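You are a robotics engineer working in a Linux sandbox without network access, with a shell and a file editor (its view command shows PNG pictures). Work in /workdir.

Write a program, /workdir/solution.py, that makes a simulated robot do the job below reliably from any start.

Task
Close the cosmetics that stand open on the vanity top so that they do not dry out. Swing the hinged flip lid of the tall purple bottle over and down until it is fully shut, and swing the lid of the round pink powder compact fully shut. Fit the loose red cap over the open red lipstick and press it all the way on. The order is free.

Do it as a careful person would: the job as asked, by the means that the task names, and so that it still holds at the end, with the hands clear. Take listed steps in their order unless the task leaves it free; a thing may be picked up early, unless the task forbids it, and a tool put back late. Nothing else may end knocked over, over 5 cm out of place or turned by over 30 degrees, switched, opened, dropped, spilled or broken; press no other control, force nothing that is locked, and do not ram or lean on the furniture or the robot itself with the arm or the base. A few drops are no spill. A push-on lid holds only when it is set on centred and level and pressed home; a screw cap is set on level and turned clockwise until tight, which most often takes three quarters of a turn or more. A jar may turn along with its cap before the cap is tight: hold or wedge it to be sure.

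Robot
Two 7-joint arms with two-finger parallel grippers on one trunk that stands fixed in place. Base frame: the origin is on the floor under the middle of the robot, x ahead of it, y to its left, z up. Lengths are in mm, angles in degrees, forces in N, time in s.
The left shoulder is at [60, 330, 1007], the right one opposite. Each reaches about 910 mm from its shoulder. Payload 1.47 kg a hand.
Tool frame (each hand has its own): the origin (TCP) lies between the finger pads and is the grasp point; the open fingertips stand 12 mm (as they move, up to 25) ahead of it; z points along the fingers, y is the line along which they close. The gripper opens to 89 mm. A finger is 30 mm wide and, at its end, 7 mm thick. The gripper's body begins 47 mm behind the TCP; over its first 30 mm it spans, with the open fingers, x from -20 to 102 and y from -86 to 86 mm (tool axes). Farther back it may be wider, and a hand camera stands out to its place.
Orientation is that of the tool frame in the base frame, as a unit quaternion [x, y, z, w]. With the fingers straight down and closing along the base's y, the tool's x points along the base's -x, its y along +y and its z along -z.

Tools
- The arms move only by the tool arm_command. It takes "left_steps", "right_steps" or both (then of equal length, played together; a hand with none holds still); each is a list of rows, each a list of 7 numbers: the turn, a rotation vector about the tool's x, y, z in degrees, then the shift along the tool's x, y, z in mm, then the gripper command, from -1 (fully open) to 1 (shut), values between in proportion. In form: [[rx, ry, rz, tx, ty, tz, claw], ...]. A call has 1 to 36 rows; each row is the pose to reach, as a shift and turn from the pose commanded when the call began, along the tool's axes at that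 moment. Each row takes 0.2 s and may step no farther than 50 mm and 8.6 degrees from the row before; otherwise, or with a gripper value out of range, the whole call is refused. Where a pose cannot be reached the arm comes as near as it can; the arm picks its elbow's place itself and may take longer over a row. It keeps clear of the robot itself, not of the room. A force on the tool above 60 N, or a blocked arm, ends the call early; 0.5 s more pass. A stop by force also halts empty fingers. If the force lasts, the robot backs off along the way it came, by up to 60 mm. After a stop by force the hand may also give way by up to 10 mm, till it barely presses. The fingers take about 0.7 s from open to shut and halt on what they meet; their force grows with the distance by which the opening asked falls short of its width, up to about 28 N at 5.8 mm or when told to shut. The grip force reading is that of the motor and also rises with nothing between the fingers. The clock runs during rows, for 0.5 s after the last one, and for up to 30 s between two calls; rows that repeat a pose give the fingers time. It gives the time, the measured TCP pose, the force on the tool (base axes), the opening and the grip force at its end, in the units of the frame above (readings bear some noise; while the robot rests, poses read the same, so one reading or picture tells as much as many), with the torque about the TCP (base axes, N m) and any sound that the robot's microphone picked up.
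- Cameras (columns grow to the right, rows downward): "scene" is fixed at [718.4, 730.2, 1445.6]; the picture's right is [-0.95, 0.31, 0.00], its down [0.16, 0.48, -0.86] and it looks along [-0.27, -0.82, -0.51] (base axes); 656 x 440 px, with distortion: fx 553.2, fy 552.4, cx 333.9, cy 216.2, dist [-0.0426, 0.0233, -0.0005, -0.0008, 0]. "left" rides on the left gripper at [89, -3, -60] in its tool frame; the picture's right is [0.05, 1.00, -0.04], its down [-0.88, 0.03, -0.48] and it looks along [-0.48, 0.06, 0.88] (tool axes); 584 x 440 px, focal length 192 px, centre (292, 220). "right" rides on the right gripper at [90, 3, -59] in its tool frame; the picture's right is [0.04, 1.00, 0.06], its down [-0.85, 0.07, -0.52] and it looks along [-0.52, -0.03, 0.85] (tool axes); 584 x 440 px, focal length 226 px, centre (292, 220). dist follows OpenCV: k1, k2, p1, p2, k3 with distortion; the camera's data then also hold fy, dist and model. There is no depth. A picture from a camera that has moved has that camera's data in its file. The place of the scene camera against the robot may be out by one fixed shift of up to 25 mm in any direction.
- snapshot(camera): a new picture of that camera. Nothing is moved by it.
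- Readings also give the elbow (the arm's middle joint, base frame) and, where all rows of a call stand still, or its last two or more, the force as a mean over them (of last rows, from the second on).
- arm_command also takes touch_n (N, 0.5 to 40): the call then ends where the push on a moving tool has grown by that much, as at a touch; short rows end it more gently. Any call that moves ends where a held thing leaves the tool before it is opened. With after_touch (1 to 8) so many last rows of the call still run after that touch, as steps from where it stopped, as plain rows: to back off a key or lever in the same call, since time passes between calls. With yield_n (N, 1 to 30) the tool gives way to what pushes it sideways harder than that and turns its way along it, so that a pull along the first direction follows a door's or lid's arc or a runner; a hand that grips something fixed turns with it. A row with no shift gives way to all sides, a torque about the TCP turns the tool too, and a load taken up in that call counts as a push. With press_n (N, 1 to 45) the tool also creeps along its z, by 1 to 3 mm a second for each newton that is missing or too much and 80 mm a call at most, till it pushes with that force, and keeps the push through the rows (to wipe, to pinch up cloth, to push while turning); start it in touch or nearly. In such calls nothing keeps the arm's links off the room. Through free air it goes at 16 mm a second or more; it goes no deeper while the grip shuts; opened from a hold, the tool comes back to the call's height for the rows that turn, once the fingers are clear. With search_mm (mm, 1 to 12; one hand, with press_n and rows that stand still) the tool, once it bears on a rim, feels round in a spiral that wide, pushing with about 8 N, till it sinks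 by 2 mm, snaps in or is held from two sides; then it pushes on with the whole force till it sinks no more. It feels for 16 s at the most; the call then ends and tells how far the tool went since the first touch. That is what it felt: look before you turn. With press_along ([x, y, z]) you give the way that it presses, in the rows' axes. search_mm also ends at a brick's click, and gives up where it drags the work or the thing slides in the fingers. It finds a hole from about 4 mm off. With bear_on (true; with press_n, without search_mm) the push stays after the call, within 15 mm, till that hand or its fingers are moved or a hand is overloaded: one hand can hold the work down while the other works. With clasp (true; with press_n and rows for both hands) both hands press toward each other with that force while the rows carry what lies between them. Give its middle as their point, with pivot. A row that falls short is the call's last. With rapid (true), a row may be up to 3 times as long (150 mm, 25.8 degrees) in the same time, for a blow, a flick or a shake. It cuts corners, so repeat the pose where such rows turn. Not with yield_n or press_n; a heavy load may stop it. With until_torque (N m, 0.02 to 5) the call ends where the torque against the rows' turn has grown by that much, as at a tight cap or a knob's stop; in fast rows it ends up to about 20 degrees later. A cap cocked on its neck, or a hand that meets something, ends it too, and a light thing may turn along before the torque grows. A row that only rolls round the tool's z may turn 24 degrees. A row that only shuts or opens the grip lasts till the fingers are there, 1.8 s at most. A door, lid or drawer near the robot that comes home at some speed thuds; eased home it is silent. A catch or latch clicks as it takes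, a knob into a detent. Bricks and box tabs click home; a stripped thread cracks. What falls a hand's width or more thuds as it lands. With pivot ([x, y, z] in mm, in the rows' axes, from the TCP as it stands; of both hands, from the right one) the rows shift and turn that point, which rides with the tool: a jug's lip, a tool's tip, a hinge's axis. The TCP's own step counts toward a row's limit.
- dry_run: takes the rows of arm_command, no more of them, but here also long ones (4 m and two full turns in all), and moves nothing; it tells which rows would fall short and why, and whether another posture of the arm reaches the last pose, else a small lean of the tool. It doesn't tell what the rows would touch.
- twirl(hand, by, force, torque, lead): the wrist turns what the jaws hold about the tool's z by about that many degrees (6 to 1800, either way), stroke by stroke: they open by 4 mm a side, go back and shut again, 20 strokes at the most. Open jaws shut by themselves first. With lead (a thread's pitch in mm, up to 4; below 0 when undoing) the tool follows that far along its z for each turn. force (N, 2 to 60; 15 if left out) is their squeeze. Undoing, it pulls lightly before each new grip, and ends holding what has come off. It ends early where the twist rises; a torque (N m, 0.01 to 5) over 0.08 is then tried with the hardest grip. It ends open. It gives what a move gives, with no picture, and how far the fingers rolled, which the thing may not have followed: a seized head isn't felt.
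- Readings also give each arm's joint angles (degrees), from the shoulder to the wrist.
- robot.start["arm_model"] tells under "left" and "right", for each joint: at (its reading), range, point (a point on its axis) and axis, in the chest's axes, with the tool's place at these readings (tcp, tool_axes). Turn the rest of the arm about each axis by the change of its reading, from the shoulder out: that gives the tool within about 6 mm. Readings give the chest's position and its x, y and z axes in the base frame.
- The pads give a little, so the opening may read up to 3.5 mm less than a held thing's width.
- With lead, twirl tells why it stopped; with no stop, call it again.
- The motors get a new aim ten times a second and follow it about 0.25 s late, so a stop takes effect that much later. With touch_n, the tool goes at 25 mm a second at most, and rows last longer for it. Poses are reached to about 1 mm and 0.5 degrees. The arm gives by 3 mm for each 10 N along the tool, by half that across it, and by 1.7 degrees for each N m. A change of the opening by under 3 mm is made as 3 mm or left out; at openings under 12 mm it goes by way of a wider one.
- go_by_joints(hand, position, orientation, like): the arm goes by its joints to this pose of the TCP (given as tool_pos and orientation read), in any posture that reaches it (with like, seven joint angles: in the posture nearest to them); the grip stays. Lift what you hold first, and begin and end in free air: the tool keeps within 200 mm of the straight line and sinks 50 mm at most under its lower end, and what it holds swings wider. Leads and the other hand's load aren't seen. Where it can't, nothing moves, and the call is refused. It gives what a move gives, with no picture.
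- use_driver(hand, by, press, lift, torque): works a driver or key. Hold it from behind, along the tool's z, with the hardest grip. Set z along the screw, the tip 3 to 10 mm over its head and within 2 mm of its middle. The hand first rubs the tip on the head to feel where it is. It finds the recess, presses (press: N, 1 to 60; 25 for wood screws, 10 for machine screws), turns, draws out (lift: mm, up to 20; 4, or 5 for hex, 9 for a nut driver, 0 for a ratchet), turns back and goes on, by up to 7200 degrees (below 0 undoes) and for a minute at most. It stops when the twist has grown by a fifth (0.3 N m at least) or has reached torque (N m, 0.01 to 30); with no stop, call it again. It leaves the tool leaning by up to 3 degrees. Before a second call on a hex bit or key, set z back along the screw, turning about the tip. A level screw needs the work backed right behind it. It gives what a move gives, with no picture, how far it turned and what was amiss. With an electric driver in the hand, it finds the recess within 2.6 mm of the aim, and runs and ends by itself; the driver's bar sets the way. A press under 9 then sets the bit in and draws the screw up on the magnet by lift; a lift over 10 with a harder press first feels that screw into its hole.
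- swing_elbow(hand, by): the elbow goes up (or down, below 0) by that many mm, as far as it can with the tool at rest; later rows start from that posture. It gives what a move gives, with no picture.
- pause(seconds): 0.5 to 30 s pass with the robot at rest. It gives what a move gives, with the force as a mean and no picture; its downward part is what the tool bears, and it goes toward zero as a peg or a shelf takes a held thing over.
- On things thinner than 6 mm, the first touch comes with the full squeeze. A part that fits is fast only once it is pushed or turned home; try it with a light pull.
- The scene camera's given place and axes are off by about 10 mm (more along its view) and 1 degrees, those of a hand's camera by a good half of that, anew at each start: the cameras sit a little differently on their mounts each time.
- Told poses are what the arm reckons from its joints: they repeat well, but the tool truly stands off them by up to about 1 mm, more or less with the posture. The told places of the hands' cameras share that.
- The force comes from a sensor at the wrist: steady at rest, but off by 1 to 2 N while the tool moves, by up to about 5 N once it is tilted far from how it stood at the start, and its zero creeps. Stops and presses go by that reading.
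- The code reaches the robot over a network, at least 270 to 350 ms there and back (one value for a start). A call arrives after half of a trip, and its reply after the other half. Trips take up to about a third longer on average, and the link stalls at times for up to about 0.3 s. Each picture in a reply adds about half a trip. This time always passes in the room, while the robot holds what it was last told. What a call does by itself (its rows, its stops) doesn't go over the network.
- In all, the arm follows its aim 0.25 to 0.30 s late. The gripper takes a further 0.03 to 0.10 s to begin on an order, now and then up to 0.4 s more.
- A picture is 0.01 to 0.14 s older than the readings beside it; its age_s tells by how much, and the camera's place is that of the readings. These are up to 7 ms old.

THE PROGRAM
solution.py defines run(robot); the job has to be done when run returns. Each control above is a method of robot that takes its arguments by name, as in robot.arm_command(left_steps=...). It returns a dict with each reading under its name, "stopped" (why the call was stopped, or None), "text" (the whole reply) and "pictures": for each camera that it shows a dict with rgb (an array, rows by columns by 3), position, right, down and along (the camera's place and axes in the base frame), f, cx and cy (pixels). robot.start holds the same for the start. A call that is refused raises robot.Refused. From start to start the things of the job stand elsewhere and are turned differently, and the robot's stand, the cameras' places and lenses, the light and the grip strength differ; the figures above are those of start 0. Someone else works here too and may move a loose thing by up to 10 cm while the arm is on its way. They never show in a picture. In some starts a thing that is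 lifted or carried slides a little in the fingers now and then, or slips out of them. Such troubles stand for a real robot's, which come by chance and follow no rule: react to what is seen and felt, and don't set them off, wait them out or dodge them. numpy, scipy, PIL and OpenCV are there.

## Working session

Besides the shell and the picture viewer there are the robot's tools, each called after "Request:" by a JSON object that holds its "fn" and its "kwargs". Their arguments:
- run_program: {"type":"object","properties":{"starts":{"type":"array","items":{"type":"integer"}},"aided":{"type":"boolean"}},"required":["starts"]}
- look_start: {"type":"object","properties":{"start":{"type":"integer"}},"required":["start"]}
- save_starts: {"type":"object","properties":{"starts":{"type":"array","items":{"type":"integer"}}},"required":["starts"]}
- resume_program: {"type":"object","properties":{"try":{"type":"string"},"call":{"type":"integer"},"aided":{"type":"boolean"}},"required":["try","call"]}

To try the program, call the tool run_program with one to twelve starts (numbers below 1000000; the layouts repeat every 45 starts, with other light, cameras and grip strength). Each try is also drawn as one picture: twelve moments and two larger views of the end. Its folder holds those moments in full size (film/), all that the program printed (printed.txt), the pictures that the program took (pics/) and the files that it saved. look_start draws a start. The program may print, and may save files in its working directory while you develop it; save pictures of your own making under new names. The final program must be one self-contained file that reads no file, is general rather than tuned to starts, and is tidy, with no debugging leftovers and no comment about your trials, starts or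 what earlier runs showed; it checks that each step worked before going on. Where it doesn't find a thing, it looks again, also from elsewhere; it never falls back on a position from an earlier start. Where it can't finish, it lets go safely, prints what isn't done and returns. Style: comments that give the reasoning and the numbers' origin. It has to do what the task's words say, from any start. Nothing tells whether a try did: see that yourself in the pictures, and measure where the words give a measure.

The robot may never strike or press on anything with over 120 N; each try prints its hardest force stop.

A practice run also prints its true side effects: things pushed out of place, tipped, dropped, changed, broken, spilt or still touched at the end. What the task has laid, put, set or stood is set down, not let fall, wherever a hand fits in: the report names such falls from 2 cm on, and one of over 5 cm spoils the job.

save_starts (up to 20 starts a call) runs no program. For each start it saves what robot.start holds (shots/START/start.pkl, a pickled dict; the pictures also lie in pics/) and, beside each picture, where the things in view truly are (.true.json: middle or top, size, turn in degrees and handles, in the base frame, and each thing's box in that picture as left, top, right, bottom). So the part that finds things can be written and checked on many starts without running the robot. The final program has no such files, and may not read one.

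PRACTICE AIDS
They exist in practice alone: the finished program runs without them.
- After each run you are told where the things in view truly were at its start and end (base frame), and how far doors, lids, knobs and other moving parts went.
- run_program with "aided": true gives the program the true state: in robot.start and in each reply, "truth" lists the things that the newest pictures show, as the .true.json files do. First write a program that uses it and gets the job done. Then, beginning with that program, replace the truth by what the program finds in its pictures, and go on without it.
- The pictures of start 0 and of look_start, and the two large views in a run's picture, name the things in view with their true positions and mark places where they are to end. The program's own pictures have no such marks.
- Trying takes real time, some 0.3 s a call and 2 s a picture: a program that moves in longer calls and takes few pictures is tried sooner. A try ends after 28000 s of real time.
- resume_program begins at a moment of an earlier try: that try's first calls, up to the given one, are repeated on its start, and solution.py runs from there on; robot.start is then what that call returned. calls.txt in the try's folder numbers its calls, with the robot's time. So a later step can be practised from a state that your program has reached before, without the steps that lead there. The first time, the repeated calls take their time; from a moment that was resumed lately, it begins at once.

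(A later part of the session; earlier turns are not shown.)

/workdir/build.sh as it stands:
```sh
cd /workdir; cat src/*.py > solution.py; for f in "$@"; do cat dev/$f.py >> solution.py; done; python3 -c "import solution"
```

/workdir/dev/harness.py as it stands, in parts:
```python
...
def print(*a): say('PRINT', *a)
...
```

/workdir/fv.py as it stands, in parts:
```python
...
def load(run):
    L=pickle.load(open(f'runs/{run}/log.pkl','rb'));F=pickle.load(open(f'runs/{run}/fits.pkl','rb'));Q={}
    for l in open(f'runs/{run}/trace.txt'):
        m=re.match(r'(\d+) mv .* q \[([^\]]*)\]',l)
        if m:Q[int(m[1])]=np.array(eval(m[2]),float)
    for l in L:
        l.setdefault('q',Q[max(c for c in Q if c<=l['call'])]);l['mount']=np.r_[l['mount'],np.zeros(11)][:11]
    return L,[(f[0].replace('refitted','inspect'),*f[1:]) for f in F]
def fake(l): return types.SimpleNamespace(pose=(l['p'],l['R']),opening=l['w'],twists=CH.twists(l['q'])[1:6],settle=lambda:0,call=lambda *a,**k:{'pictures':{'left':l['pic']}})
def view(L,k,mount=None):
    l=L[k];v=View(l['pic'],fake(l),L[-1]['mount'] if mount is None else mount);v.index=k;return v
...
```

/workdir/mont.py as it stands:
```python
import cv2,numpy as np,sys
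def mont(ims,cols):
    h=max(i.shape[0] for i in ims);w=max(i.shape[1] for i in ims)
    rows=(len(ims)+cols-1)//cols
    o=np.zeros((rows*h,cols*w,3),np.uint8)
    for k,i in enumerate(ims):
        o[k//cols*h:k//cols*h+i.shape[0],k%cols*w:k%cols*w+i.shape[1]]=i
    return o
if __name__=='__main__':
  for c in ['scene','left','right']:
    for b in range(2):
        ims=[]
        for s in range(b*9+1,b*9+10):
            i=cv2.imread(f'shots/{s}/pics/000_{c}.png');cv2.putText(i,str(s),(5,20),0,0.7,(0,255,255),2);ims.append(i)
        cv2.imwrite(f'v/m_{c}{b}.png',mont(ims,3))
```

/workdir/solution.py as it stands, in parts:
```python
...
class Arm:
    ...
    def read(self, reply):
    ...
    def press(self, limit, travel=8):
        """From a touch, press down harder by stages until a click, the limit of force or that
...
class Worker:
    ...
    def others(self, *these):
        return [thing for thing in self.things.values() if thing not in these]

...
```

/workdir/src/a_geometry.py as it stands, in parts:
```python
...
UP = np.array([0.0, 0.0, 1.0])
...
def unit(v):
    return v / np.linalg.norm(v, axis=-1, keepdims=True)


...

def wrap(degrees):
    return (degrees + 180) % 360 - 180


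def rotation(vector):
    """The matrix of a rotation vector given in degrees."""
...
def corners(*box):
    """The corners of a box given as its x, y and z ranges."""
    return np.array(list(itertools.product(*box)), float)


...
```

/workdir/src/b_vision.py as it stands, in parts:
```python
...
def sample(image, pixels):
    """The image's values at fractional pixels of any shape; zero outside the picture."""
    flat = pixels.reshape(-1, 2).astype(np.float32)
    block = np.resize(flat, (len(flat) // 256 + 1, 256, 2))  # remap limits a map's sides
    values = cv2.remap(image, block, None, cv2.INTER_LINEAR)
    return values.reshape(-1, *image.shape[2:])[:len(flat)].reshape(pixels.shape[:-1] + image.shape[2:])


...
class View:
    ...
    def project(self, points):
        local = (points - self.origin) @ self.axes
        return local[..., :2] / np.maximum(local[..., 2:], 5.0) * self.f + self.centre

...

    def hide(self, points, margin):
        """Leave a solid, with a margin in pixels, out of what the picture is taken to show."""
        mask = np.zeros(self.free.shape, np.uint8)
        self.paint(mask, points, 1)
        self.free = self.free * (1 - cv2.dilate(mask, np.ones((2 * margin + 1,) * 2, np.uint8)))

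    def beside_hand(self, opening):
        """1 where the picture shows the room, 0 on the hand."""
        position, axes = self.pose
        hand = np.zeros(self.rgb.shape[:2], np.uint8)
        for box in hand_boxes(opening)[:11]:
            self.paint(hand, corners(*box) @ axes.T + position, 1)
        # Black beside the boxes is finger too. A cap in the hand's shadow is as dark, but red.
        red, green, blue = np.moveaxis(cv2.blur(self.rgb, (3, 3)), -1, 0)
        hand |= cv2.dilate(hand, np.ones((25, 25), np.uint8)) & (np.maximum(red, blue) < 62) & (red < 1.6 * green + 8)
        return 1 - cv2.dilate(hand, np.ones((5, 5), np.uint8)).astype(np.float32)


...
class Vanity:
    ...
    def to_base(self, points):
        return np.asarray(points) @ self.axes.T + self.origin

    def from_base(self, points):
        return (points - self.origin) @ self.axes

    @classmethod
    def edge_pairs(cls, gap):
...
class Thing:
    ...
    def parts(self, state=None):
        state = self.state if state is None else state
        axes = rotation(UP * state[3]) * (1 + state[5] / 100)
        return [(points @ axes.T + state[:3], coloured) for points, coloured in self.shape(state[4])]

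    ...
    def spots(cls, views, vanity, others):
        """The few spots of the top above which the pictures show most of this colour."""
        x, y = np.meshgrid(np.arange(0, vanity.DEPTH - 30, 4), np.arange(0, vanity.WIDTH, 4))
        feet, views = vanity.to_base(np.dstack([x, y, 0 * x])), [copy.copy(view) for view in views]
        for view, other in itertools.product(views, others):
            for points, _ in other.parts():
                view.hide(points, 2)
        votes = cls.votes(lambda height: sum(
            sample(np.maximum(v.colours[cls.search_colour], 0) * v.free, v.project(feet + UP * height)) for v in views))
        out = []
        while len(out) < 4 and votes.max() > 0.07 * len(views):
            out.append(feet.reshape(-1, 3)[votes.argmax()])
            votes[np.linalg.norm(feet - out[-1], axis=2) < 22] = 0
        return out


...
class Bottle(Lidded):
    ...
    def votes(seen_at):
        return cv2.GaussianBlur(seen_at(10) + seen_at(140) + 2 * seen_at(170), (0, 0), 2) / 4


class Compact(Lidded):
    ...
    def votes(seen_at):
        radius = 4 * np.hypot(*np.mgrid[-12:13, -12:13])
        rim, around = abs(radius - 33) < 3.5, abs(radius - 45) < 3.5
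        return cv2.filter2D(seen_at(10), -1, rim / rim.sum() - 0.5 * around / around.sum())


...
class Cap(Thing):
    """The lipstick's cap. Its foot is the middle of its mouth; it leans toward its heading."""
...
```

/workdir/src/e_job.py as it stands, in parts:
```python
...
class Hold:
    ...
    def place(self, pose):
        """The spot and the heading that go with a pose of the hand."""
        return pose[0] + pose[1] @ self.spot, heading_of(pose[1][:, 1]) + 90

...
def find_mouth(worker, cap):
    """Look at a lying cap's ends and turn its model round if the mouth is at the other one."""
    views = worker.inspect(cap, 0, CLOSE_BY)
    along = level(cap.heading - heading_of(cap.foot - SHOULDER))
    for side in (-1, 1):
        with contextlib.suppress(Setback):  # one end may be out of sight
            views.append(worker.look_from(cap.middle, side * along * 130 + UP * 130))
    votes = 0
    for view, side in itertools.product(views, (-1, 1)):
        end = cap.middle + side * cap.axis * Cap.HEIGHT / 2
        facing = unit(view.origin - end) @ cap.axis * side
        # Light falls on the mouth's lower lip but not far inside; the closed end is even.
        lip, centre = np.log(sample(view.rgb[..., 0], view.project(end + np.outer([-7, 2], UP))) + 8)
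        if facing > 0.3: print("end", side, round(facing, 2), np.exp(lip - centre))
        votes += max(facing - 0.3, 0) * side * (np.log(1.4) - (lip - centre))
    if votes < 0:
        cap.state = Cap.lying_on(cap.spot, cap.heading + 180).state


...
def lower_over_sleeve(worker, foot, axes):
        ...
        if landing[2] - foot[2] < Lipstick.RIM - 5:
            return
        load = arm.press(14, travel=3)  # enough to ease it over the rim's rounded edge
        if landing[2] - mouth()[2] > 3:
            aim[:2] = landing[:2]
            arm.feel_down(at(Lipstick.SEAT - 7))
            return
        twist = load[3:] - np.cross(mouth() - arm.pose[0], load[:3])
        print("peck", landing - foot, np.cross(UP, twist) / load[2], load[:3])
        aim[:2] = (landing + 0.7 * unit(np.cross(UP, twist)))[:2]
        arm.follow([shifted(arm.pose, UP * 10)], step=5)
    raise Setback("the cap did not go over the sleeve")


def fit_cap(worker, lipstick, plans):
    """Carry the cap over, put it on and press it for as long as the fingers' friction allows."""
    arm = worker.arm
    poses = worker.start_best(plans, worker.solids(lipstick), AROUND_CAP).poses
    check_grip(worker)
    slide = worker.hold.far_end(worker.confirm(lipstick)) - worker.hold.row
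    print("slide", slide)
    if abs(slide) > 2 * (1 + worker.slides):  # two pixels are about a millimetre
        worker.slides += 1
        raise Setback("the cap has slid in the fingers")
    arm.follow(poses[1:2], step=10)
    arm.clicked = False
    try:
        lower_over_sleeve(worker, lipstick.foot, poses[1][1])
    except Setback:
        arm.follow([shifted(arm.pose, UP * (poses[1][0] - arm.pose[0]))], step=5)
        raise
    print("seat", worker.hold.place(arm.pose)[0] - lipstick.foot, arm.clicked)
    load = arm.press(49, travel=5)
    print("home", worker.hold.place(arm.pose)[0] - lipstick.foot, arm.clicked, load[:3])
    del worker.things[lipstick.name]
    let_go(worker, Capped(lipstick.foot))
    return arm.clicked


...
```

```bash
cd /workdir && cat runs/020_start74/printed.txt | head -30; python3 - <<'E'
from fv import *
L,F=load('020_start74')
for f in F: print(f[0],f[1],f[2],np.round(f[4],1),round(f[5],2)) if f[0]!='recognise' else 0
print(len(L))
E
```

```text
{'bottle': array([738.2,  71.2, 826. , 124.8, 124.5,  -0.6]), 'compact': array([629.2, 156.3, 825.1, 116.1, 101.4,  -5.1]), 'lipstick': array([618.8, -67.1, 826.5,  12.5,   0. ,  -0. ]), 'cap': array([531.5, 115.1, 835.3,  54.7,  90. ,  -0.1])}
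end -1 0.51 1.2328589
end 1 0.64 1.9951832
slide 0.14875982698220014
CRASH on.py", line 1736, in run
    try: _run(Spy(robot))
         ~~~~^^^^^^^^^^^^
  File "solution.py", line 1753, in _run
    close_lipstick(w)
    ~~~~~~~~~~~~~~^^^
  File "solution.py", line 1604, in close_lipstick
    if not fit_cap(worker, lipstick, take_cap(worker, worker.thing(Cap), fittings)):
           ~~~~~~~^^^^^^^^^^^^^^^^^^^^^^^^^^^^^^^^^^^^^^^^^^^^^^^^^^^^^^^^^^^^^^^^^
  File "solution.py", line 1561, in fit_cap
    lower_over_sleeve(worker, lipstick.foot, poses[1][1])
    ~~~~~~~~~~~~~~~~~^^^^^^^^^^^^^^^^^^^^^^^^^^^^^^^^^^^^
  File "solution.py", line 1523, in lower_over_sleeve
    raise Setback("the cap met the lipstick's tip")
<run_path>.Setback: the cap met the lipstick's tip

inspect cap [6, 7] [608.2  40.5 825.9   0.3  -0.    0. ] 1.0
confirm cap [8] [608.   40.7 825.9   0.3  -0.    0. ] 1.0
take_cap cap [6, 7, 8] [608.1  40.6 825.6   0.3  -0.    0. ] 1.0
inspect cap [14, 15] [531.1 114.9 834.3  54.   89.9   0.1] 1.0
confirm cap [18] [556.2 150.3 834.4 234.   90.    0. ] 0.98
inspect lipstick [20, 21] [618.7 -67.4 825.9   9.7   0.    0. ] 0.78
inspect cap [22, 23] [571.1  57.3 824.9  -1.8   0.3  -0.1] 1.0
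confirm cap [24] [570.3  57.9 824.9  -1.8   0.3  -0.1] 1.0
take_cap cap [22, 23, 24] [571.   57.4 825.1  -1.8   0.3  -0.1] 0.97
confirm lipstick [26] [618.4 -66.7 825.9   9.7   0.    0. ] 0.81
27
```

```bash
cd /workdir && python3 - <<'E'
from fv import *
L,F=load('020_start74')
cap=Cap([0,0,0]);cap.state=np.array([531.1,114.9,834.3,54,89.9,0.1])
ims=[]
for k in (14,15,16,17,18,22,23,24):
    v=view(L,k)
    c=v.project(cap.middle if k<20 else np.array([571,57.4,850]))
    x,y=c.astype(int)
    im=np.pad(v.rgb.astype(np.uint8),((50,50),(50,50),(0,0)))[y+10:y+90,x+10:x+90]
    im=cv2.resize(im,None,fx=4,fy=4,interpolation=cv2.INTER_CUBIC)[...,::-1].copy()
    if k<20:
      for side in (-1,1):
        end=cap.middle+side*cap.axis*21.5
        for p in v.project(end+np.outer([-7,2],UP)):
            q=((p-[x-40,y-40]+.5)*4).astype(int)
            cv2.circle(im,tuple(map(int,q)),2,(0,255,0) if side>0 else (255,255,0),-1)
    ims.append(im)
cv2.imwrite('v/log.png',mont(ims,4))
E
```

```text
(no output)
```

View /workdir/v/log.png

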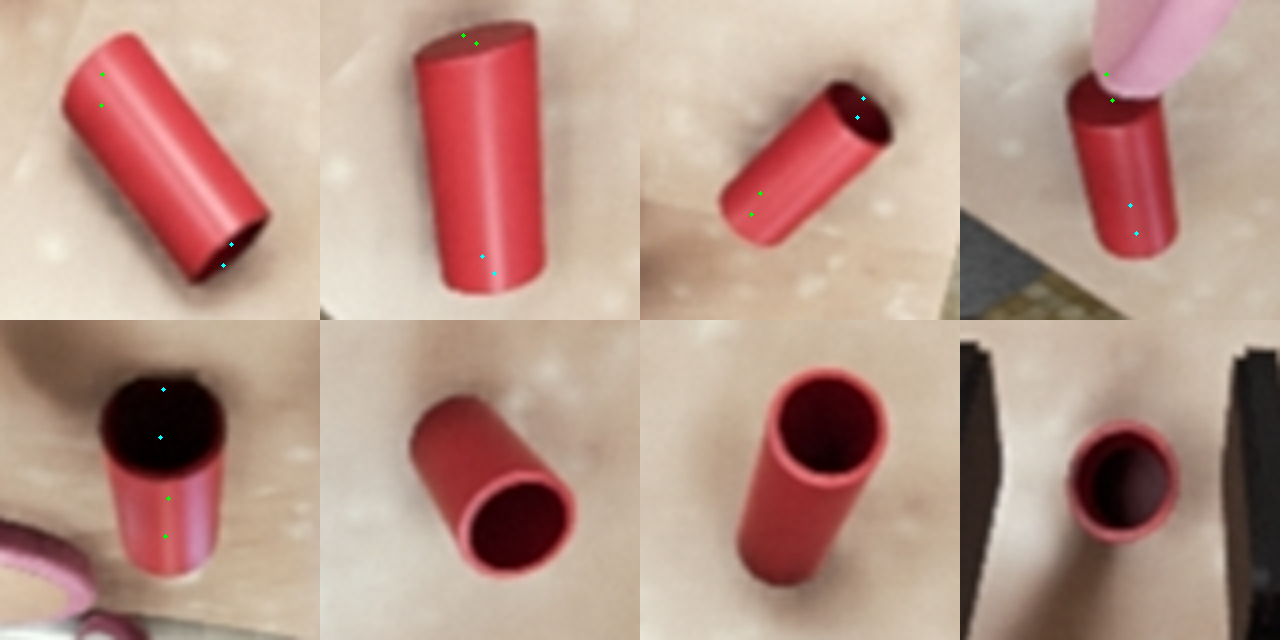

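```bash
cd /workdir && grep -l "^end " runs/*/printed.txt; cat > t35.py <<'E'
from fv import *
import glob
ims=[]
for p in sorted(glob.glob('runs/*/fits.pkl')):
    run=p.split('/')[1]
    try: F=pickle.load(open(p,'rb'))
    except: continue
    fs=[f for f in F if f[1]=='cap' and f[0] in('inspect','refitted') and len(f[4])==6 and f[4][4]>45 and f[5]>.6]
    if not fs: continue
    L,_=load(run)
    for f in fs:
        cap=Cap([0,0,0]);cap.state=f[4]
        for k in range(f[2][0],min(f[2][-1]+3,len(L))):
            v=view(L,k,L[f[2][-1]]['mount'])
            for side in(-1,1):
                end=cap.middle+side*cap.axis*21.5
                facing=unit(v.origin-end)@cap.axis*side
                if facing>.25:
                    disc=end+corners((-5,-2.5,0,2.5,5),(-2,0,2,4,6))@np.array([np.cross(UP,cap.axis),UP])
                    red=np.median(sample(v.rgb[...,0],v.project(disc)))
                    back=np.median(sample(v.rgb[...,0],v.project(cap.middle+UP*10.3+np.outer(np.arange(-15,16,3),cap.axis))))
                    lip,centre=sample(v.rgb[...,0],v.project(end+np.outer([-7,2],UP)))+8
                    print(len(ims),run,k,side,round(facing,2),'red %.0f back %.0f ratio %.2f  lip %.2f'%(red,back,red/back,lip/centre))
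                    x,y=v.project(end).astype(int)
                    im=np.pad(v.rgb.astype(np.uint8),((50,50),(50,50),(0,0)))[y+20:y+80,x+20:x+80]
                    im=cv2.resize(im,(150,150),interpolation=cv2.INTER_CUBIC)[...,::-1].copy();cv2.putText(im,str(len(ims)),(3,14),0,.5,(255,0,0),1);ims.append(im)
cv2.imwrite('v/log.png',mont(ims,8))
E
python3 t35.py | head -50
```

```text
runs/016_start13/printed.txt
runs/016_start20/printed.txt
runs/020_start20/printed.txt
runs/020_start46/printed.txt
runs/020_start58/printed.txt
runs/020_start74/printed.txt
0 015_start3 17 1 0.4 red 45 back 178 ratio 0.25  lip 1.40
1 016_start13 14 1 0.25 red 93 back 194 ratio 0.48  lip 1.06
2 016_start13 16 -1 0.27 red 60 back 158 ratio 0.38  lip 0.90
3 016_start13 17 1 0.39 red 73 back 207 ratio 0.35  lip 1.31
4 016_start13 20 -1 0.47 red 56 back 200 ratio 0.28  lip 1.73
5 016_start13 22 -1 0.63 red 39 back 207 ratio 0.19  lip 2.50
6 016_start13 23 1 0.65 red 61 back 184 ratio 0.33  lip 0.80
7 016_start20 28 -1 0.47 red 97 back 252 ratio 0.39  lip 0.74
8 016_start20 29 1 0.38 red 96 back 255 ratio 0.38  lip 1.47
9 016_start20 35 1 0.42 red 84 back 247 ratio 0.34  lip 1.34
10 020_start20 17 1 0.38 red 94 back 254 ratio 0.37  lip 1.45
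11 020_start20 20 -1 0.47 red 70 back 255 ratio 0.28  lip 1.98
12 020_start20 22 -1 0.64 red 57 back 255 ratio 0.22  lip 2.19
13 020_start20 23 1 0.65 red 101 back 38 ratio 2.62  lip 0.70
14 020_start46 17 1 0.39 red 78 back 214 ratio 0.37  lip 1.43
15 020_start58 14 1 0.26 red 90 back 208 ratio 0.43  lip 0.95
16 020_start58 16 -1 0.48 red 55 back 165 ratio 0.33  lip 0.75
17 020_start58 17 1 0.39 red 68 back 215 ratio 0.31  lip 1.25
18 020_start58 20 -1 0.48 red 43 back 208 ratio 0.21  lip 2.19
19 020_start58 22 -1 0.63 red 35 back 221 ratio 0.16  lip 2.79
20 020_start58 23 1 0.65 red 63 back 111 ratio 0.56  lip 0.69
21 020_start74 14 -1 0.25 red 93 back 232 ratio 0.40  lip 0.93
22 020_start74 16 -1 0.51 red 69 back 223 ratio 0.31  lip 1.22
23 020_start74 17 1 0.64 red 98 back 183 ratio 0.54  lip 1.99
```

View /workdir/v/log.png

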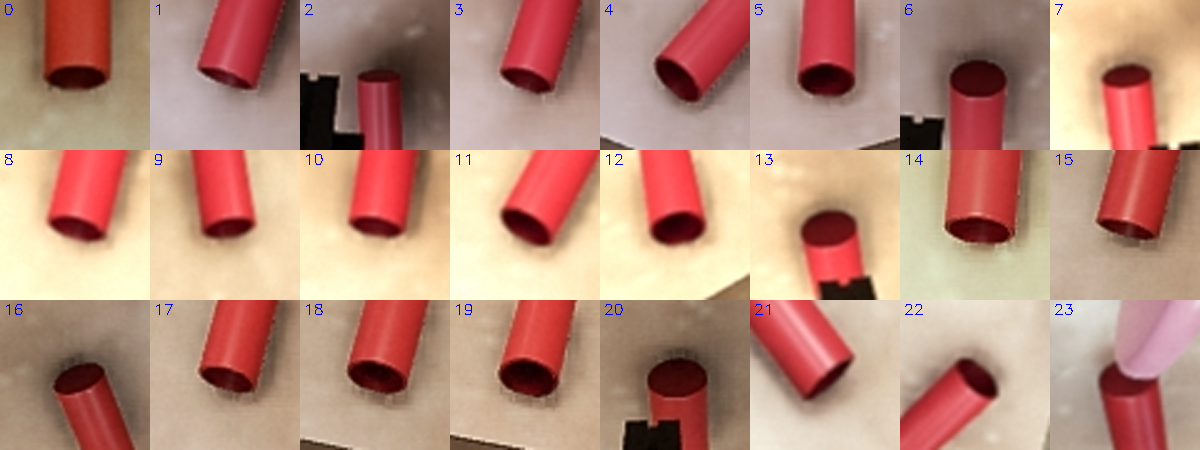

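```bash
cd /workdir && cp -r src src_bak_020 && python3 - <<'E'
p='src/e_job.py'
s=open(p).read()
old=s[s.index("    votes = 0\n    for view, side in itertools.product(views, (-1, 1)):"):s.index("    if votes < 0:")]
new='''    votes = 0
    for view, side in itertools.product([view.without(worker.others(cap)) for view in views], (-1, 1)):
        end = cap.middle + side * cap.axis * Cap.HEIGHT / 2
        facing = unit(view.origin - end) @ cap.axis * side
        # Light falls on the mouth's lower lip but not far inside, whereas the closed end darkens downward.
        pixels = view.project(end + np.outer([-7, 2], UP))
        lip, centre = np.log(sample(view.rgb[..., 0], pixels) + 8)
        votes += sample(view.free, pixels).min() * max(facing - 0.3, 0) * side * (centre - lip)
'''
s=s.replace(old,new)
for l in ['        print("peck", landing - foot, np.cross(UP, twist) / load[2], load[:3])\n','    print("slide", slide)\n','    print("seat", worker.hold.place(arm.pose)[0] - lipstick.foot, arm.clicked)\n','    print("home", worker.hold.place(arm.pose)[0] - lipstick.foot, arm.clicked, load[:3])\n']:
    assert l in s
    s=s.replace(l,'')
s=s.replace("    load = arm.press(49, travel=5)\n","    arm.press(49, travel=5)\n")
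open(p,'w').write(s)
p='src/b_vision.py'
s=open(p).read()
old=s[s.index("    def hide(self, points, margin):"):s.index("    def beside_hand")]
new=old+'''    def without(self, things):
        """The same picture with these things left out."""
        view = copy.copy(self)
        for thing in things:
            for points, _ in thing.parts():
                view.hide(points, 2)
        return view

'''
s=s.replace(old,new)
old=s[s.index("        feet, views = vanity.to_base(np.dstack([x, y, 0 * x]))"):s.index("        votes = cls.votes(")]
s=s.replace(old,"        feet, views = vanity.to_base(np.dstack([x, y, 0 * x])), [view.without(others) for view in views]\n")
open(p,'w').write(s)
E
sh build.sh; grep -n "print" solution.py; awk 'length>120{print FILENAME": "FNR": "length}' solution.py; python3 -m pyflakes solution.py 2>&1 | head; cat dev/harness.py | head -100
```

```text
1646:            print(f"Setback: {setback}.")
1655:        print(f"The {name} is closed." if name in closed else f"Not done: the {name} is not surely closed.")
solution.py: 1413: 122
python3.13: No module named pyflakes


# ======== development harness
import pickle, time, traceback, builtins, sys
np.set_printoptions(precision=1, suppress=True, linewidth=200)
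LOG = []; TRUTH0 = {}; TRUTH = {}; OUT = []; VIEWS = []
def say(*a): OUT.append(' '.join(str(x) for x in a))
def print(*a): say('PRINT', *a)
def tstate(T):
    o = {}
    for n, m in [('lipstick', 'lipstick'), ('capped lipstick', 'lipstick'), ('cap', 'lipstick cap')]:
        if m in T: t = T[m]; o[n] = np.array([*t['centre'][:2], t['foot_top_z'][0], 0, t['tilt'], 0])
    for n, b, l in [('bottle', 'body mist bottle', 'body mist flip lid'), ('compact', 'powder compact', 'compact lid')]:
        if b in T and l in T: t = T[b]; o[n] = np.array([*t['centre'][:2], t['foot_top_z'][0], t['yaw'] + 90, T[l]['now'], (t['size'][0] / 72 - 1) * 100])
    return o
class Spy:
    def __init__(s, robot): s._r = robot; s.start = robot.start; s.Refused = robot.Refused; s.n = 0; s.last = {}
    def __getattr__(s, name):
        def call(**kw):
            s.n += 1
            try: r = getattr(s._r, name)(**kw)
            except s.Refused as e:
                say(s.n, name, 'REFUSED', e); LOG.append((name, kw, str(e))); raise
            LOG.append((name, kw, r)); ch = ''
            for t in r.get('truth') or []:
                TRUTH[t['name']] = t; TRUTH0.setdefault(t['name'], t)
                if t['name'] in ('hand towel', 'toothbrush'): continue
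                d = [int(v) for v in t['centre']] + [t.get('tilt'), t.get('yaw')] if 'now' not in t else round(t['now'])
                if s.last.get(t['name'], d) != d: ch += f" |{t['name'][-11:]} {d}"
                s.last[t['name']] = d
            extra = [l.replace('the force on the tool changed by as much as was asked', 'TOUCH').split('; the commanded')[0].replace(' (left hand)', '') for l in r['text'].split('\n') if not l.startswith(('left_', 'right_', 't:', 'chest', 'truth', 'left joints', 'right joints', 'taken', 'stops so'))]
            if name == 'dry_run':
                if 'fall short' in r['text']: say(s.n, 'dry', r['text'][27:150])
            elif name != 'snapshot' and (name != 'pause' or extra or ch):
                z = Rotation.from_quat(r['left_orientation']).as_matrix()[:, 2]
                o = ' '.join(k for k in kw if k in ('touch_n', 'press_n', 'search_mm')) + ('press' if sys._getframe(3).f_code.co_name == 'press' else '')
                say(s.n, 'mv', r['t'], r['left_tool_pos'], 'h%d t%d' % (heading_of(z), np.degrees(np.arccos(-z[2] * .99999))), 'F', r['left_wrist_force'], 'w', r['left_gripper_width'], 'q', [int(v) for v in r['left_joint angles']], o or '', r['left_torque'] if o else '', extra or '', ch)
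            return r
        return call
_fit = Thing.fit
def fit(self, views, *a, **k):
    before = self.state.copy(); q = _fit(self, views, *a, **k); ts = tstate(TRUTH); who = sys._getframe(1).f_code.co_name.replace('refitted', 'inspect')
    e = self.state - ts[self.name] if self.name in ts and who != 'slide' else None
    if e is not None: e[3] = wrap(e[3])
    if who != 'recognise' and (who != 'inspect' or not FITS or FITS[-1][2] != [v.index for v in views] or q > 0.65):
        say('  fit', who, self.name, [v.index for v in views], 'q%.2f' % q, self.state, 'd', self.state[:3] - before[:3], *(['err', e] if e is not None else []))
    FITS.append((who, self.name, [v.index for v in views], before, self.state.copy(), q))
    return q
FITS = []
Thing.fit = fit
_recognise = recognise
def recognise(views, vanity, found, expected):
    t0 = time.process_time(); _recognise(views, vanity, found, expected); ts = tstate(TRUTH)
    def err(t):
        e = t.state - ts.get(t.name, 0 * t.state); e[3] = wrap(e[3]) * isinstance(t, Lidded); return e.round().astype(int).tolist()
    say(' found', [v.index for v in views], {n: err(t) for n, t in found.items()}, 'cpu %.0f' % (time.process_time() - t0))
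_look = Camera.look
def look(self):
    v = _look(self); v.index = len(VIEWS)
    VIEWS.append(dict(pic=LOG[-1][2]['pictures']['left'], p=v.pose[0], R=v.pose[1], w=self.arm.opening, mount=self.errors.copy(), q=self.arm.joints.copy(), truth=dict(TRUTH), tag=sys._getframe(2).f_code.co_name, call=len(LOG)))
    return v
Camera.look = look
_rated = Worker.rated
def rated(self, plans, *a, **k):
    r = _rated(self, plans, *a, **k); who = sys._getframe(1).f_code.co_name.replace('refitted', 'inspect')
    if who == 'start_best': who = sys._getframe(3).f_code.co_name
    if who != 'look_from' or len(r) < 3: say(' plans', who, np.array([p.cost for p in r[:3]]), len(r), 'joints', self.camera.errors[6:].round(2).tolist())
    self._r = r
    return r
Worker.rated = rated
_best = Worker.start_best
def start_best(self, plans, *a, **k):
    who = sys._getframe(1).f_code.co_name; t0 = time.process_time()
    r = _best(self, plans, *a, **k); rank = [p is r for p in self._r].index(True)
    z = r.poses[0][1][:, 2]
    if who != 'look_from' or rank or r.cost > 3.5: say(' chose', who, rank, round(r.cost, 1), r.note if np.isscalar(r.note) else '', 'h%d t%d' % (heading_of(z), np.degrees(np.arccos(-z[2] * .99999))), self.arm.joints.round().astype(int), 'cpu %.1f' % (time.process_time() - t0))
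    return r
Worker.start_best = start_best
_run = run
def run(robot):
    t0 = time.process_time()
    try: _run(Spy(robot))
    except Exception: say('PRINT CRASH', traceback.format_exc()[-700:])
    say('cpu', time.process_time() - t0)
    open('trace.txt', 'w').write('\n'.join(OUT) + '\n')
    pickle.dump(VIEWS, open('log.pkl', 'wb')); pickle.dump(TRUTH0, open('truth0.pkl', 'wb')); pickle.dump(FITS, open('fits.pkl', 'wb'))
    builtins.print('\n'.join(l[6:] for l in OUT if l.startswith('PRINT')))
```

```bash
cd /workdir && python3 - <<'E'
import ast,re,collections
s=open('solution.py').read();t=ast.parse(s)
names=set()
for n in ast.walk(t):
    if isinstance(n,(ast.FunctionDef,ast.ClassDef)):names.add(n.name)
    if isinstance(n,ast.Name) and isinstance(n.ctx,ast.Store):names.add(n.id)
    if isinstance(n,ast.Attribute) and isinstance(n.ctx,ast.Store):names.add(n.attr)
    if isinstance(n,ast.arg):names.add(n.arg)
    if isinstance(n,ast.alias):names.add(n.asname or n.name)
used=set()
for n in ast.walk(t):
    if isinstance(n,ast.Name) and isinstance(n.ctx,ast.Load):used.add(n.id)
    if isinstance(n,ast.Attribute) and isinstance(n.ctx,ast.Load):used.add(n.attr)
print(names-used)
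# unused locals per function
for f in ast.walk(t):
    if isinstance(f,ast.FunctionDef):
        st={n.id for n in ast.walk(f) if isinstance(n,ast.Name) and isinstance(n.ctx,ast.Store)}|{a.arg for a in f.args.args}
        ld={n.id for n in ast.walk(f) if isinstance(n,ast.Name) and isinstance(n.ctx,ast.Load)}
        d=st-ld-{'_','self','cls'}
        if d:print(f.name,d)
E
sed -n 1413p solution.py; grep -n -i "trial\|start [0-9]\|practice\|earlier\|debug\|truth" solution.py
```

```text
{'_', '__init__', 'wrap', 'from_base'}
shape {'angle'}
shape {'angle'}
    plans = [Plan(cost, [hold.pose(spot + UP * height, heading) for height in (45, 8)]) for cost, spot, heading in places]
```

```bash
cd /workdir && python3 - <<'E'
def sub(p,a,b):
    s=open(p).read();assert s.count(a)==1,(p,a);open(p,'w').write(s.replace(a,b))
sub('src/a_geometry.py','def wrap(degrees):\n    return (degrees + 180) % 360 - 180\n\n\n','')
sub('src/b_vision.py','    def from_base(self, points):\n        return (points - self.origin) @ self.axes\n\n','')
sub('dev/harness.py','LOG = [];','def wrap(d): return (d + 180) % 360 - 180\nVanity.from_base = lambda self, points: (points - self.origin) @ self.axes\nLOG = [];')
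sub('src/e_job.py','''for height in (45, 8)]) for cost, spot, heading in places]''','''for height in (45, 8)])
             for cost, spot, heading in places]''')
E
sh build.sh; awk 'length>120{print FILENAME": "FNR": "length}' solution.py; wc solution.py
```

```text
 1649 10016 80528 solution.py
```

Request:
{"fn": "run_program", "kwargs": {"starts": [32,33,34,35,36,37]}}

```text
start 32: the program ran to its end; ended at 257 s after 178 calls; force stops 0; side effects: none; picture: runs/021_start32/film.png
truly, at the start (base frame, mm): body mist flip lid middle [799.0, -7.0, 1016.0], turned to 130.0 degrees (shut 0.0, open 150.0); compact lid middle [600.0, 122.0, 873.0], turned to 107.0 degrees (shut 0.0, open 120.0); lipstick middle [610.0, -14.0, 860.0], turned 59.0 degrees; lipstick cap middle [537.0, -56.0, 849.0], turned 155.0 degrees
truly, at the end (base frame, mm): body mist flip lid middle [813.0, -35.0, 1009.0], turned to -0.0 degrees (shut 0.0, open 150.0); compact lid middle [617.0, 72.0, 842.0], turned to -0.0 degrees (shut 0.0, open 120.0); lipstick middle [610.0, -13.0, 860.0], turned 59.0 degrees; lipstick cap middle [610.0, -13.0, 877.0], turned 153.0 degrees; powder compact middle [617.0, 72.0, 832.0], turned 22.0 degrees
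truly, parts that move: body mist flip lid turns from 0 (shut) to 150 (open) degrees: 130 at the start, -0 to 130 on the way, -0 at the end; compact lid turns from 0 (shut) to 120 (open) degrees: 107 at the start, -0 to 107.6 on the way, -0 at the end; face wash pump slides from 0 (shut) to 14 (open) mm: -0 at the start, -0 to -0 on the way, -0 at the end; daily lotion pump slides from 0 (shut) to 14 (open) mm: -0 at the start, -0 to -0 on the way, -0 at the end; far vanity top drawer slides from 0 (shut) to 379 (open) mm: 0 at the start, 0 to 0 on the way, 0 at the end; sink faucet lever turns from 0 (shut) to 30 (open) degrees: -0 at the start, -0 to -0 on the way, -0 at the end; hand soap pump slides from 0 (shut) to 14 (open) mm: -0 at the start, -0 to -0 on the way, -0 at the end; sink drain rod slides from 0 (shut) to 16 (open) mm: -0 at the start, -0 to -0 on the way, -0 at the end
The compact is closed.
The bottle is closed.
The lipstick is closed.

start 33: the program ran to its end; ended at 465 s after 326 calls; force stops 0; side effects: none; picture: runs/021_start33/film.png
truly, at the start (base frame, mm): body mist flip lid middle [807.0, 49.0, 1015.0], turned to 130.0 degrees (shut 0.0, open 150.0); compact lid middle [624.0, 205.0, 870.0], turned to 91.3 degrees (shut 0.0, open 120.0); lipstick middle [677.0, 128.0, 859.0], turned 47.0 degrees; lipstick cap middle [593.0, -28.0, 848.0], turned -166.0 degrees
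truly, at the end (base frame, mm): body mist flip lid middle [807.0, 18.0, 1008.0], turned to -0.0 degrees (shut 0.0, open 150.0); compact lid middle [604.0, 170.0, 840.0], turned to -0.0 degrees (shut 0.0, open 120.0); lipstick middle [676.0, 128.0, 859.0], turned 46.0 degrees; lipstick cap middle [676.0, 128.0, 876.0], turned 118.0 degrees; powder compact middle [604.0, 170.0, 831.0], turned -31.0 degrees; face wash pump middle [844.0, 93.0, 984.0], slid to -0.0 (shut 0.0, open 14.0)
truly, parts that move: body mist flip lid turns from 0 (shut) to 150 (open) degrees: 130 at the start, -0 to 130 on the way, -0 at the end; compact lid turns from 0 (shut) to 120 (open) degrees: 91.3 at the start, -0 to 91.3 on the way, -0 at the end; face wash pump slides from 0 (shut) to 14 (open) mm: -0 at the start, -0 to -0 on the way, -0 at the end; hand soap pump slides from 0 (shut) to 14 (open) mm: -0 at the start, -0 to -0 on the way, -0 at the end; daily lotion pump slides from 0 (shut) to 14 (open) mm: -0 at the start, -0 to -0 on the way, -0 at the end; far vanity top drawer slides from 0 (shut) to 379 (open) mm: 0 at the start, 0 to 0 on the way, 0 at the end; sink faucet lever turns from 0 (shut) to 30 (open) degrees: -0 at the start, -0 to -0 on the way, -0 at the end; sink drain rod slides from 0 (shut) to 16 (open) mm: -0 at the start, -0 to -0 on the way, -0 at the end
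Setback: the cap has slid in the fingers.
Setback: stopped in row 5 (left hand): the held thing left the tool; the commanded pose is now the measured one.
Setback: the cap is not in the fingers.
The compact is closed.
The bottle is closed.
The lipstick is closed.

start 34: the program ran to its end; ended at 249 s after 171 calls; force stops 0; side effects: none; picture: runs/021_start34/film.png
truly, at the start (base frame, mm): body mist flip lid middle [788.0, -95.0, 1015.0], turned to 141.4 degrees (shut 0.0, open 150.0); compact lid middle [670.0, 62.0, 870.0], turned to 108.7 degrees (shut 0.0, open 120.0); lipstick middle [568.0, 2.0, 862.0], turned 35.0 degrees; hand towel middle [617.0, -308.0, 972.0], its own corners [[720.0, -366.0, 816.0], [525.0, -215.0, 840.0], [523.0, -253.0, 819.0], [713.0, -405.0, 852.0]], 11% lying open; lipstick cap middle [505.0, -83.0, 851.0], turned 79.0 degrees
truly, at the end (base frame, mm): body mist flip lid middle [762.0, -114.0, 1011.0], turned to -0.0 degrees (shut 0.0, open 150.0); compact lid middle [627.0, 38.0, 843.0], turned to -0.0 degrees (shut 0.0, open 120.0); lipstick middle [568.0, 2.0, 862.0], turned 33.0 degrees; lipstick cap middle [568.0, 2.0, 880.0], turned 79.0 degrees; powder compact middle [627.0, 38.0, 834.0], turned -59.0 degrees
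truly, parts that move: body mist flip lid turns from 0 (shut) to 150 (open) degrees: 141.4 at the start, -0 to 141.4 on the way, -0 at the end; compact lid turns from 0 (shut) to 120 (open) degrees: 108.7 at the start, -0 to 108.7 on the way, -0 at the end; face wash pump slides from 0 (shut) to 14 (open) mm: -0 at the start, -0 to -0 on the way, -0 at the end; daily lotion pump slides from 0 (shut) to 14 (open) mm: -0 at the start, -0 to -0 on the way, -0 at the end; far vanity top drawer slides from 0 (shut) to 379 (open) mm: 0 at the start, 0 to 0 on the way, 0 at the end; sink faucet lever turns from 0 (shut) to 30 (open) degrees: -0 at the start, -0 to -0 on the way, -0 at the end; hand soap pump slides from 0 (shut) to 14 (open) mm: -0 at the start, -0 to -0 on the way, -0 at the end; sink drain rod slides from 0 (shut) to 16 (open) mm: -0 at the start, -0 to -0 on the way, -0 at the end
The compact is closed.
The bottle is closed.
The lipstick is closed.

start 35: the program ran to its end; ended at 321 s after 198 calls; force stops 0; side effects: none; picture: runs/021_start35/film.png
truly, at the start (base frame, mm): body mist flip lid middle [765.0, 71.0, 1011.0], turned to 139.8 degrees (shut 0.0, open 150.0); compact lid middle [606.0, 100.0, 871.0], turned to 100.0 degrees (shut 0.0, open 120.0); lipstick middle [571.0, -96.0, 858.0], turned 158.0 degrees
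truly, at the end (base frame, mm): body mist flip lid middle [759.0, 39.0, 1006.0], turned to -0.0 degrees (shut 0.0, open 150.0); compact lid middle [594.0, 54.0, 839.0], turned to -0.0 degrees (shut 0.0, open 120.0); lipstick middle [572.0, -97.0, 858.0], turned 160.0 degrees
truly, parts that move: body mist flip lid turns from 0 (shut) to 150 (open) degrees: 139.8 at the start, -0 to 139.8 on the way, -0 at the end; compact lid turns from 0 (shut) to 120 (open) degrees: 100 at the start, -0 to 100 on the way, -0 at the end; face wash pump slides from 0 (shut) to 14 (open) mm: -0 at the start, -0 to -0 on the way, -0 at the end; daily lotion pump slides from 0 (shut) to 14 (open) mm: -0 at the start, -0 to -0 on the way, -0 at the end; far vanity top drawer slides from 0 (shut) to 379 (open) mm: 0 at the start, 0 to 0 on the way, 0 at the end; hand soap pump slides from 0 (shut) to 14 (open) mm: -0 at the start, -0 to -0 on the way, -0 at the end; sink faucet lever turns from 0 (shut) to 30 (open) degrees: -0 at the start, -0 to -0 on the way, -0 at the end; sink drain rod slides from 0 (shut) to 16 (open) mm: -0 at the start, -0 to -0 on the way, -0 at the end
Setback: the fingers slid before the cap snapped on.
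The compact is closed.
The bottle is closed.
The lipstick is closed.

start 36: the program ran to its end; ended at 242 s after 162 calls; force stops 0; side effects: none; picture: runs/021_start36/film.png
truly, at the start (base frame, mm): body mist flip lid middle [773.0, 30.0, 998.0], turned to 138.2 degrees (shut 0.0, open 150.0); compact lid middle [638.0, 156.0, 857.0], turned to 106.2 degrees (shut 0.0, open 120.0); lipstick middle [678.0, 35.0, 844.0], turned 99.0 degrees
truly, at the end (base frame, mm): body mist flip lid middle [751.0, 5.0, 993.0], turned to -0.0 degrees (shut 0.0, open 150.0); compact lid middle [623.0, 105.0, 826.0], turned to -0.0 degrees (shut 0.0, open 120.0); lipstick middle [678.0, 36.0, 844.0], turned 99.0 degrees; lipstick cap middle [678.0, 36.0, 861.0], turned 142.0 degrees
truly, parts that move: body mist flip lid turns from 0 (shut) to 150 (open) degrees: 138.2 at the start, -0 to 138.2 on the way, -0 at the end; compact lid turns from 0 (shut) to 120 (open) degrees: 106.2 at the start, -0 to 106.2 on the way, -0 at the end; face wash pump slides from 0 (shut) to 14 (open) mm: -0 at the start, -0 to -0 on the way, -0 at the end; hand soap pump slides from 0 (shut) to 14 (open) mm: -0 at the start, -0 to -0 on the way, -0 at the end; daily lotion pump slides from 0 (shut) to 14 (open) mm: -0 at the start, -0 to -0 on the way, -0 at the end; far vanity top drawer slides from 0 (shut) to 379 (open) mm: 0 at the start, 0 to 0 on the way, 0 at the end; sink faucet lever turns from 0 (shut) to 30 (open) degrees: -0 at the start, -0 to -0 on the way, -0 at the end; sink drain rod slides from 0 (shut) to 16 (open) mm: -0 at the start, -0 to -0 on the way, -0 at the end
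The compact is closed.
The bottle is closed.
The lipstick is closed.

start 37: the program ran to its end; ended at 345 s after 233 calls; force stops 0; side effects: none; picture: runs/021_start37/film.png
truly, at the start (base frame, mm): body mist flip lid middle [721.0, 36.0, 1003.0], turned to 141.0 degrees (shut 0.0, open 150.0); compact lid middle [586.0, 114.0, 860.0], turned to 100.0 degrees (shut 0.0, open 120.0); lipstick middle [478.0, -76.0, 850.0], turned -160.0 degrees; lipstick cap middle [539.0, 11.0, 839.0], turned 179.0 degrees; hand towel middle [727.0, -187.0, 960.0], its own corners [[845.0, -177.0, 804.0], [598.0, -164.0, 828.0], [618.0, -197.0, 807.0], [861.0, -212.0, 840.0]], 11% lying open; powder compact middle [605.0, 75.0, 822.0], turned 27.0 degrees
truly, at the end (base frame, mm): body mist flip lid middle [695.0, 17.0, 999.0], turned to -0.0 degrees (shut 0.0, open 150.0); compact lid middle [605.0, 74.0, 831.0], turned to -0.0 degrees (shut 0.0, open 120.0); lipstick middle [478.0, -76.0, 850.0], turned -159.0 degrees; face wash pump middle [796.0, 53.0, 976.0], slid to -0.0 (shut 0.0, open 14.0); body mist bottle middle [695.0, 18.0, 906.0], turned -57.0 degrees; lipstick cap middle [478.0, -76.0, 868.0], turned -155.0 degrees; daily lotion pump middle [832.0, -26.0, 1020.0], slid to -0.0 (shut 0.0, open 14.0); powder compact middle [605.0, 74.0, 822.0], turned 26.0 degrees
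truly, parts that move: body mist flip lid turns from 0 (shut) to 150 (open) degrees: 141 at the start, -0 to 141 on the way, -0 at the end; compact lid turns from 0 (shut) to 120 (open) degrees: 100 at the start, -0 to 100.5 on the way, -0 at the end; face wash pump slides from 0 (shut) to 14 (open) mm: -0 at the start, -0 to -0 on the way, -0 at the end; daily lotion pump slides from 0 (shut) to 14 (open) mm: -0 at the start, -0 to -0 on the way, -0 at the end; sink faucet lever turns from 0 (shut) to 30 (open) degrees: -0 at the start, -0 to -0 on the way, -0 at the end; hand soap pump slides from 0 (shut) to 14 (open) mm: -0 at the start, -0 to -0 on the way, -0 at the end; far vanity top drawer slides from 0 (shut) to 379 (open) mm: 0 at the start, 0 to 0 on the way, 0 at the end; sink drain rod slides from 0 (shut) to 16 (open) mm: -0 at the start, -0 to -0 on the way, -0 at the end
Setback: the cap has slid in the fingers.
The compact is closed.
The bottle is closed.
The lipstick is closed.
```

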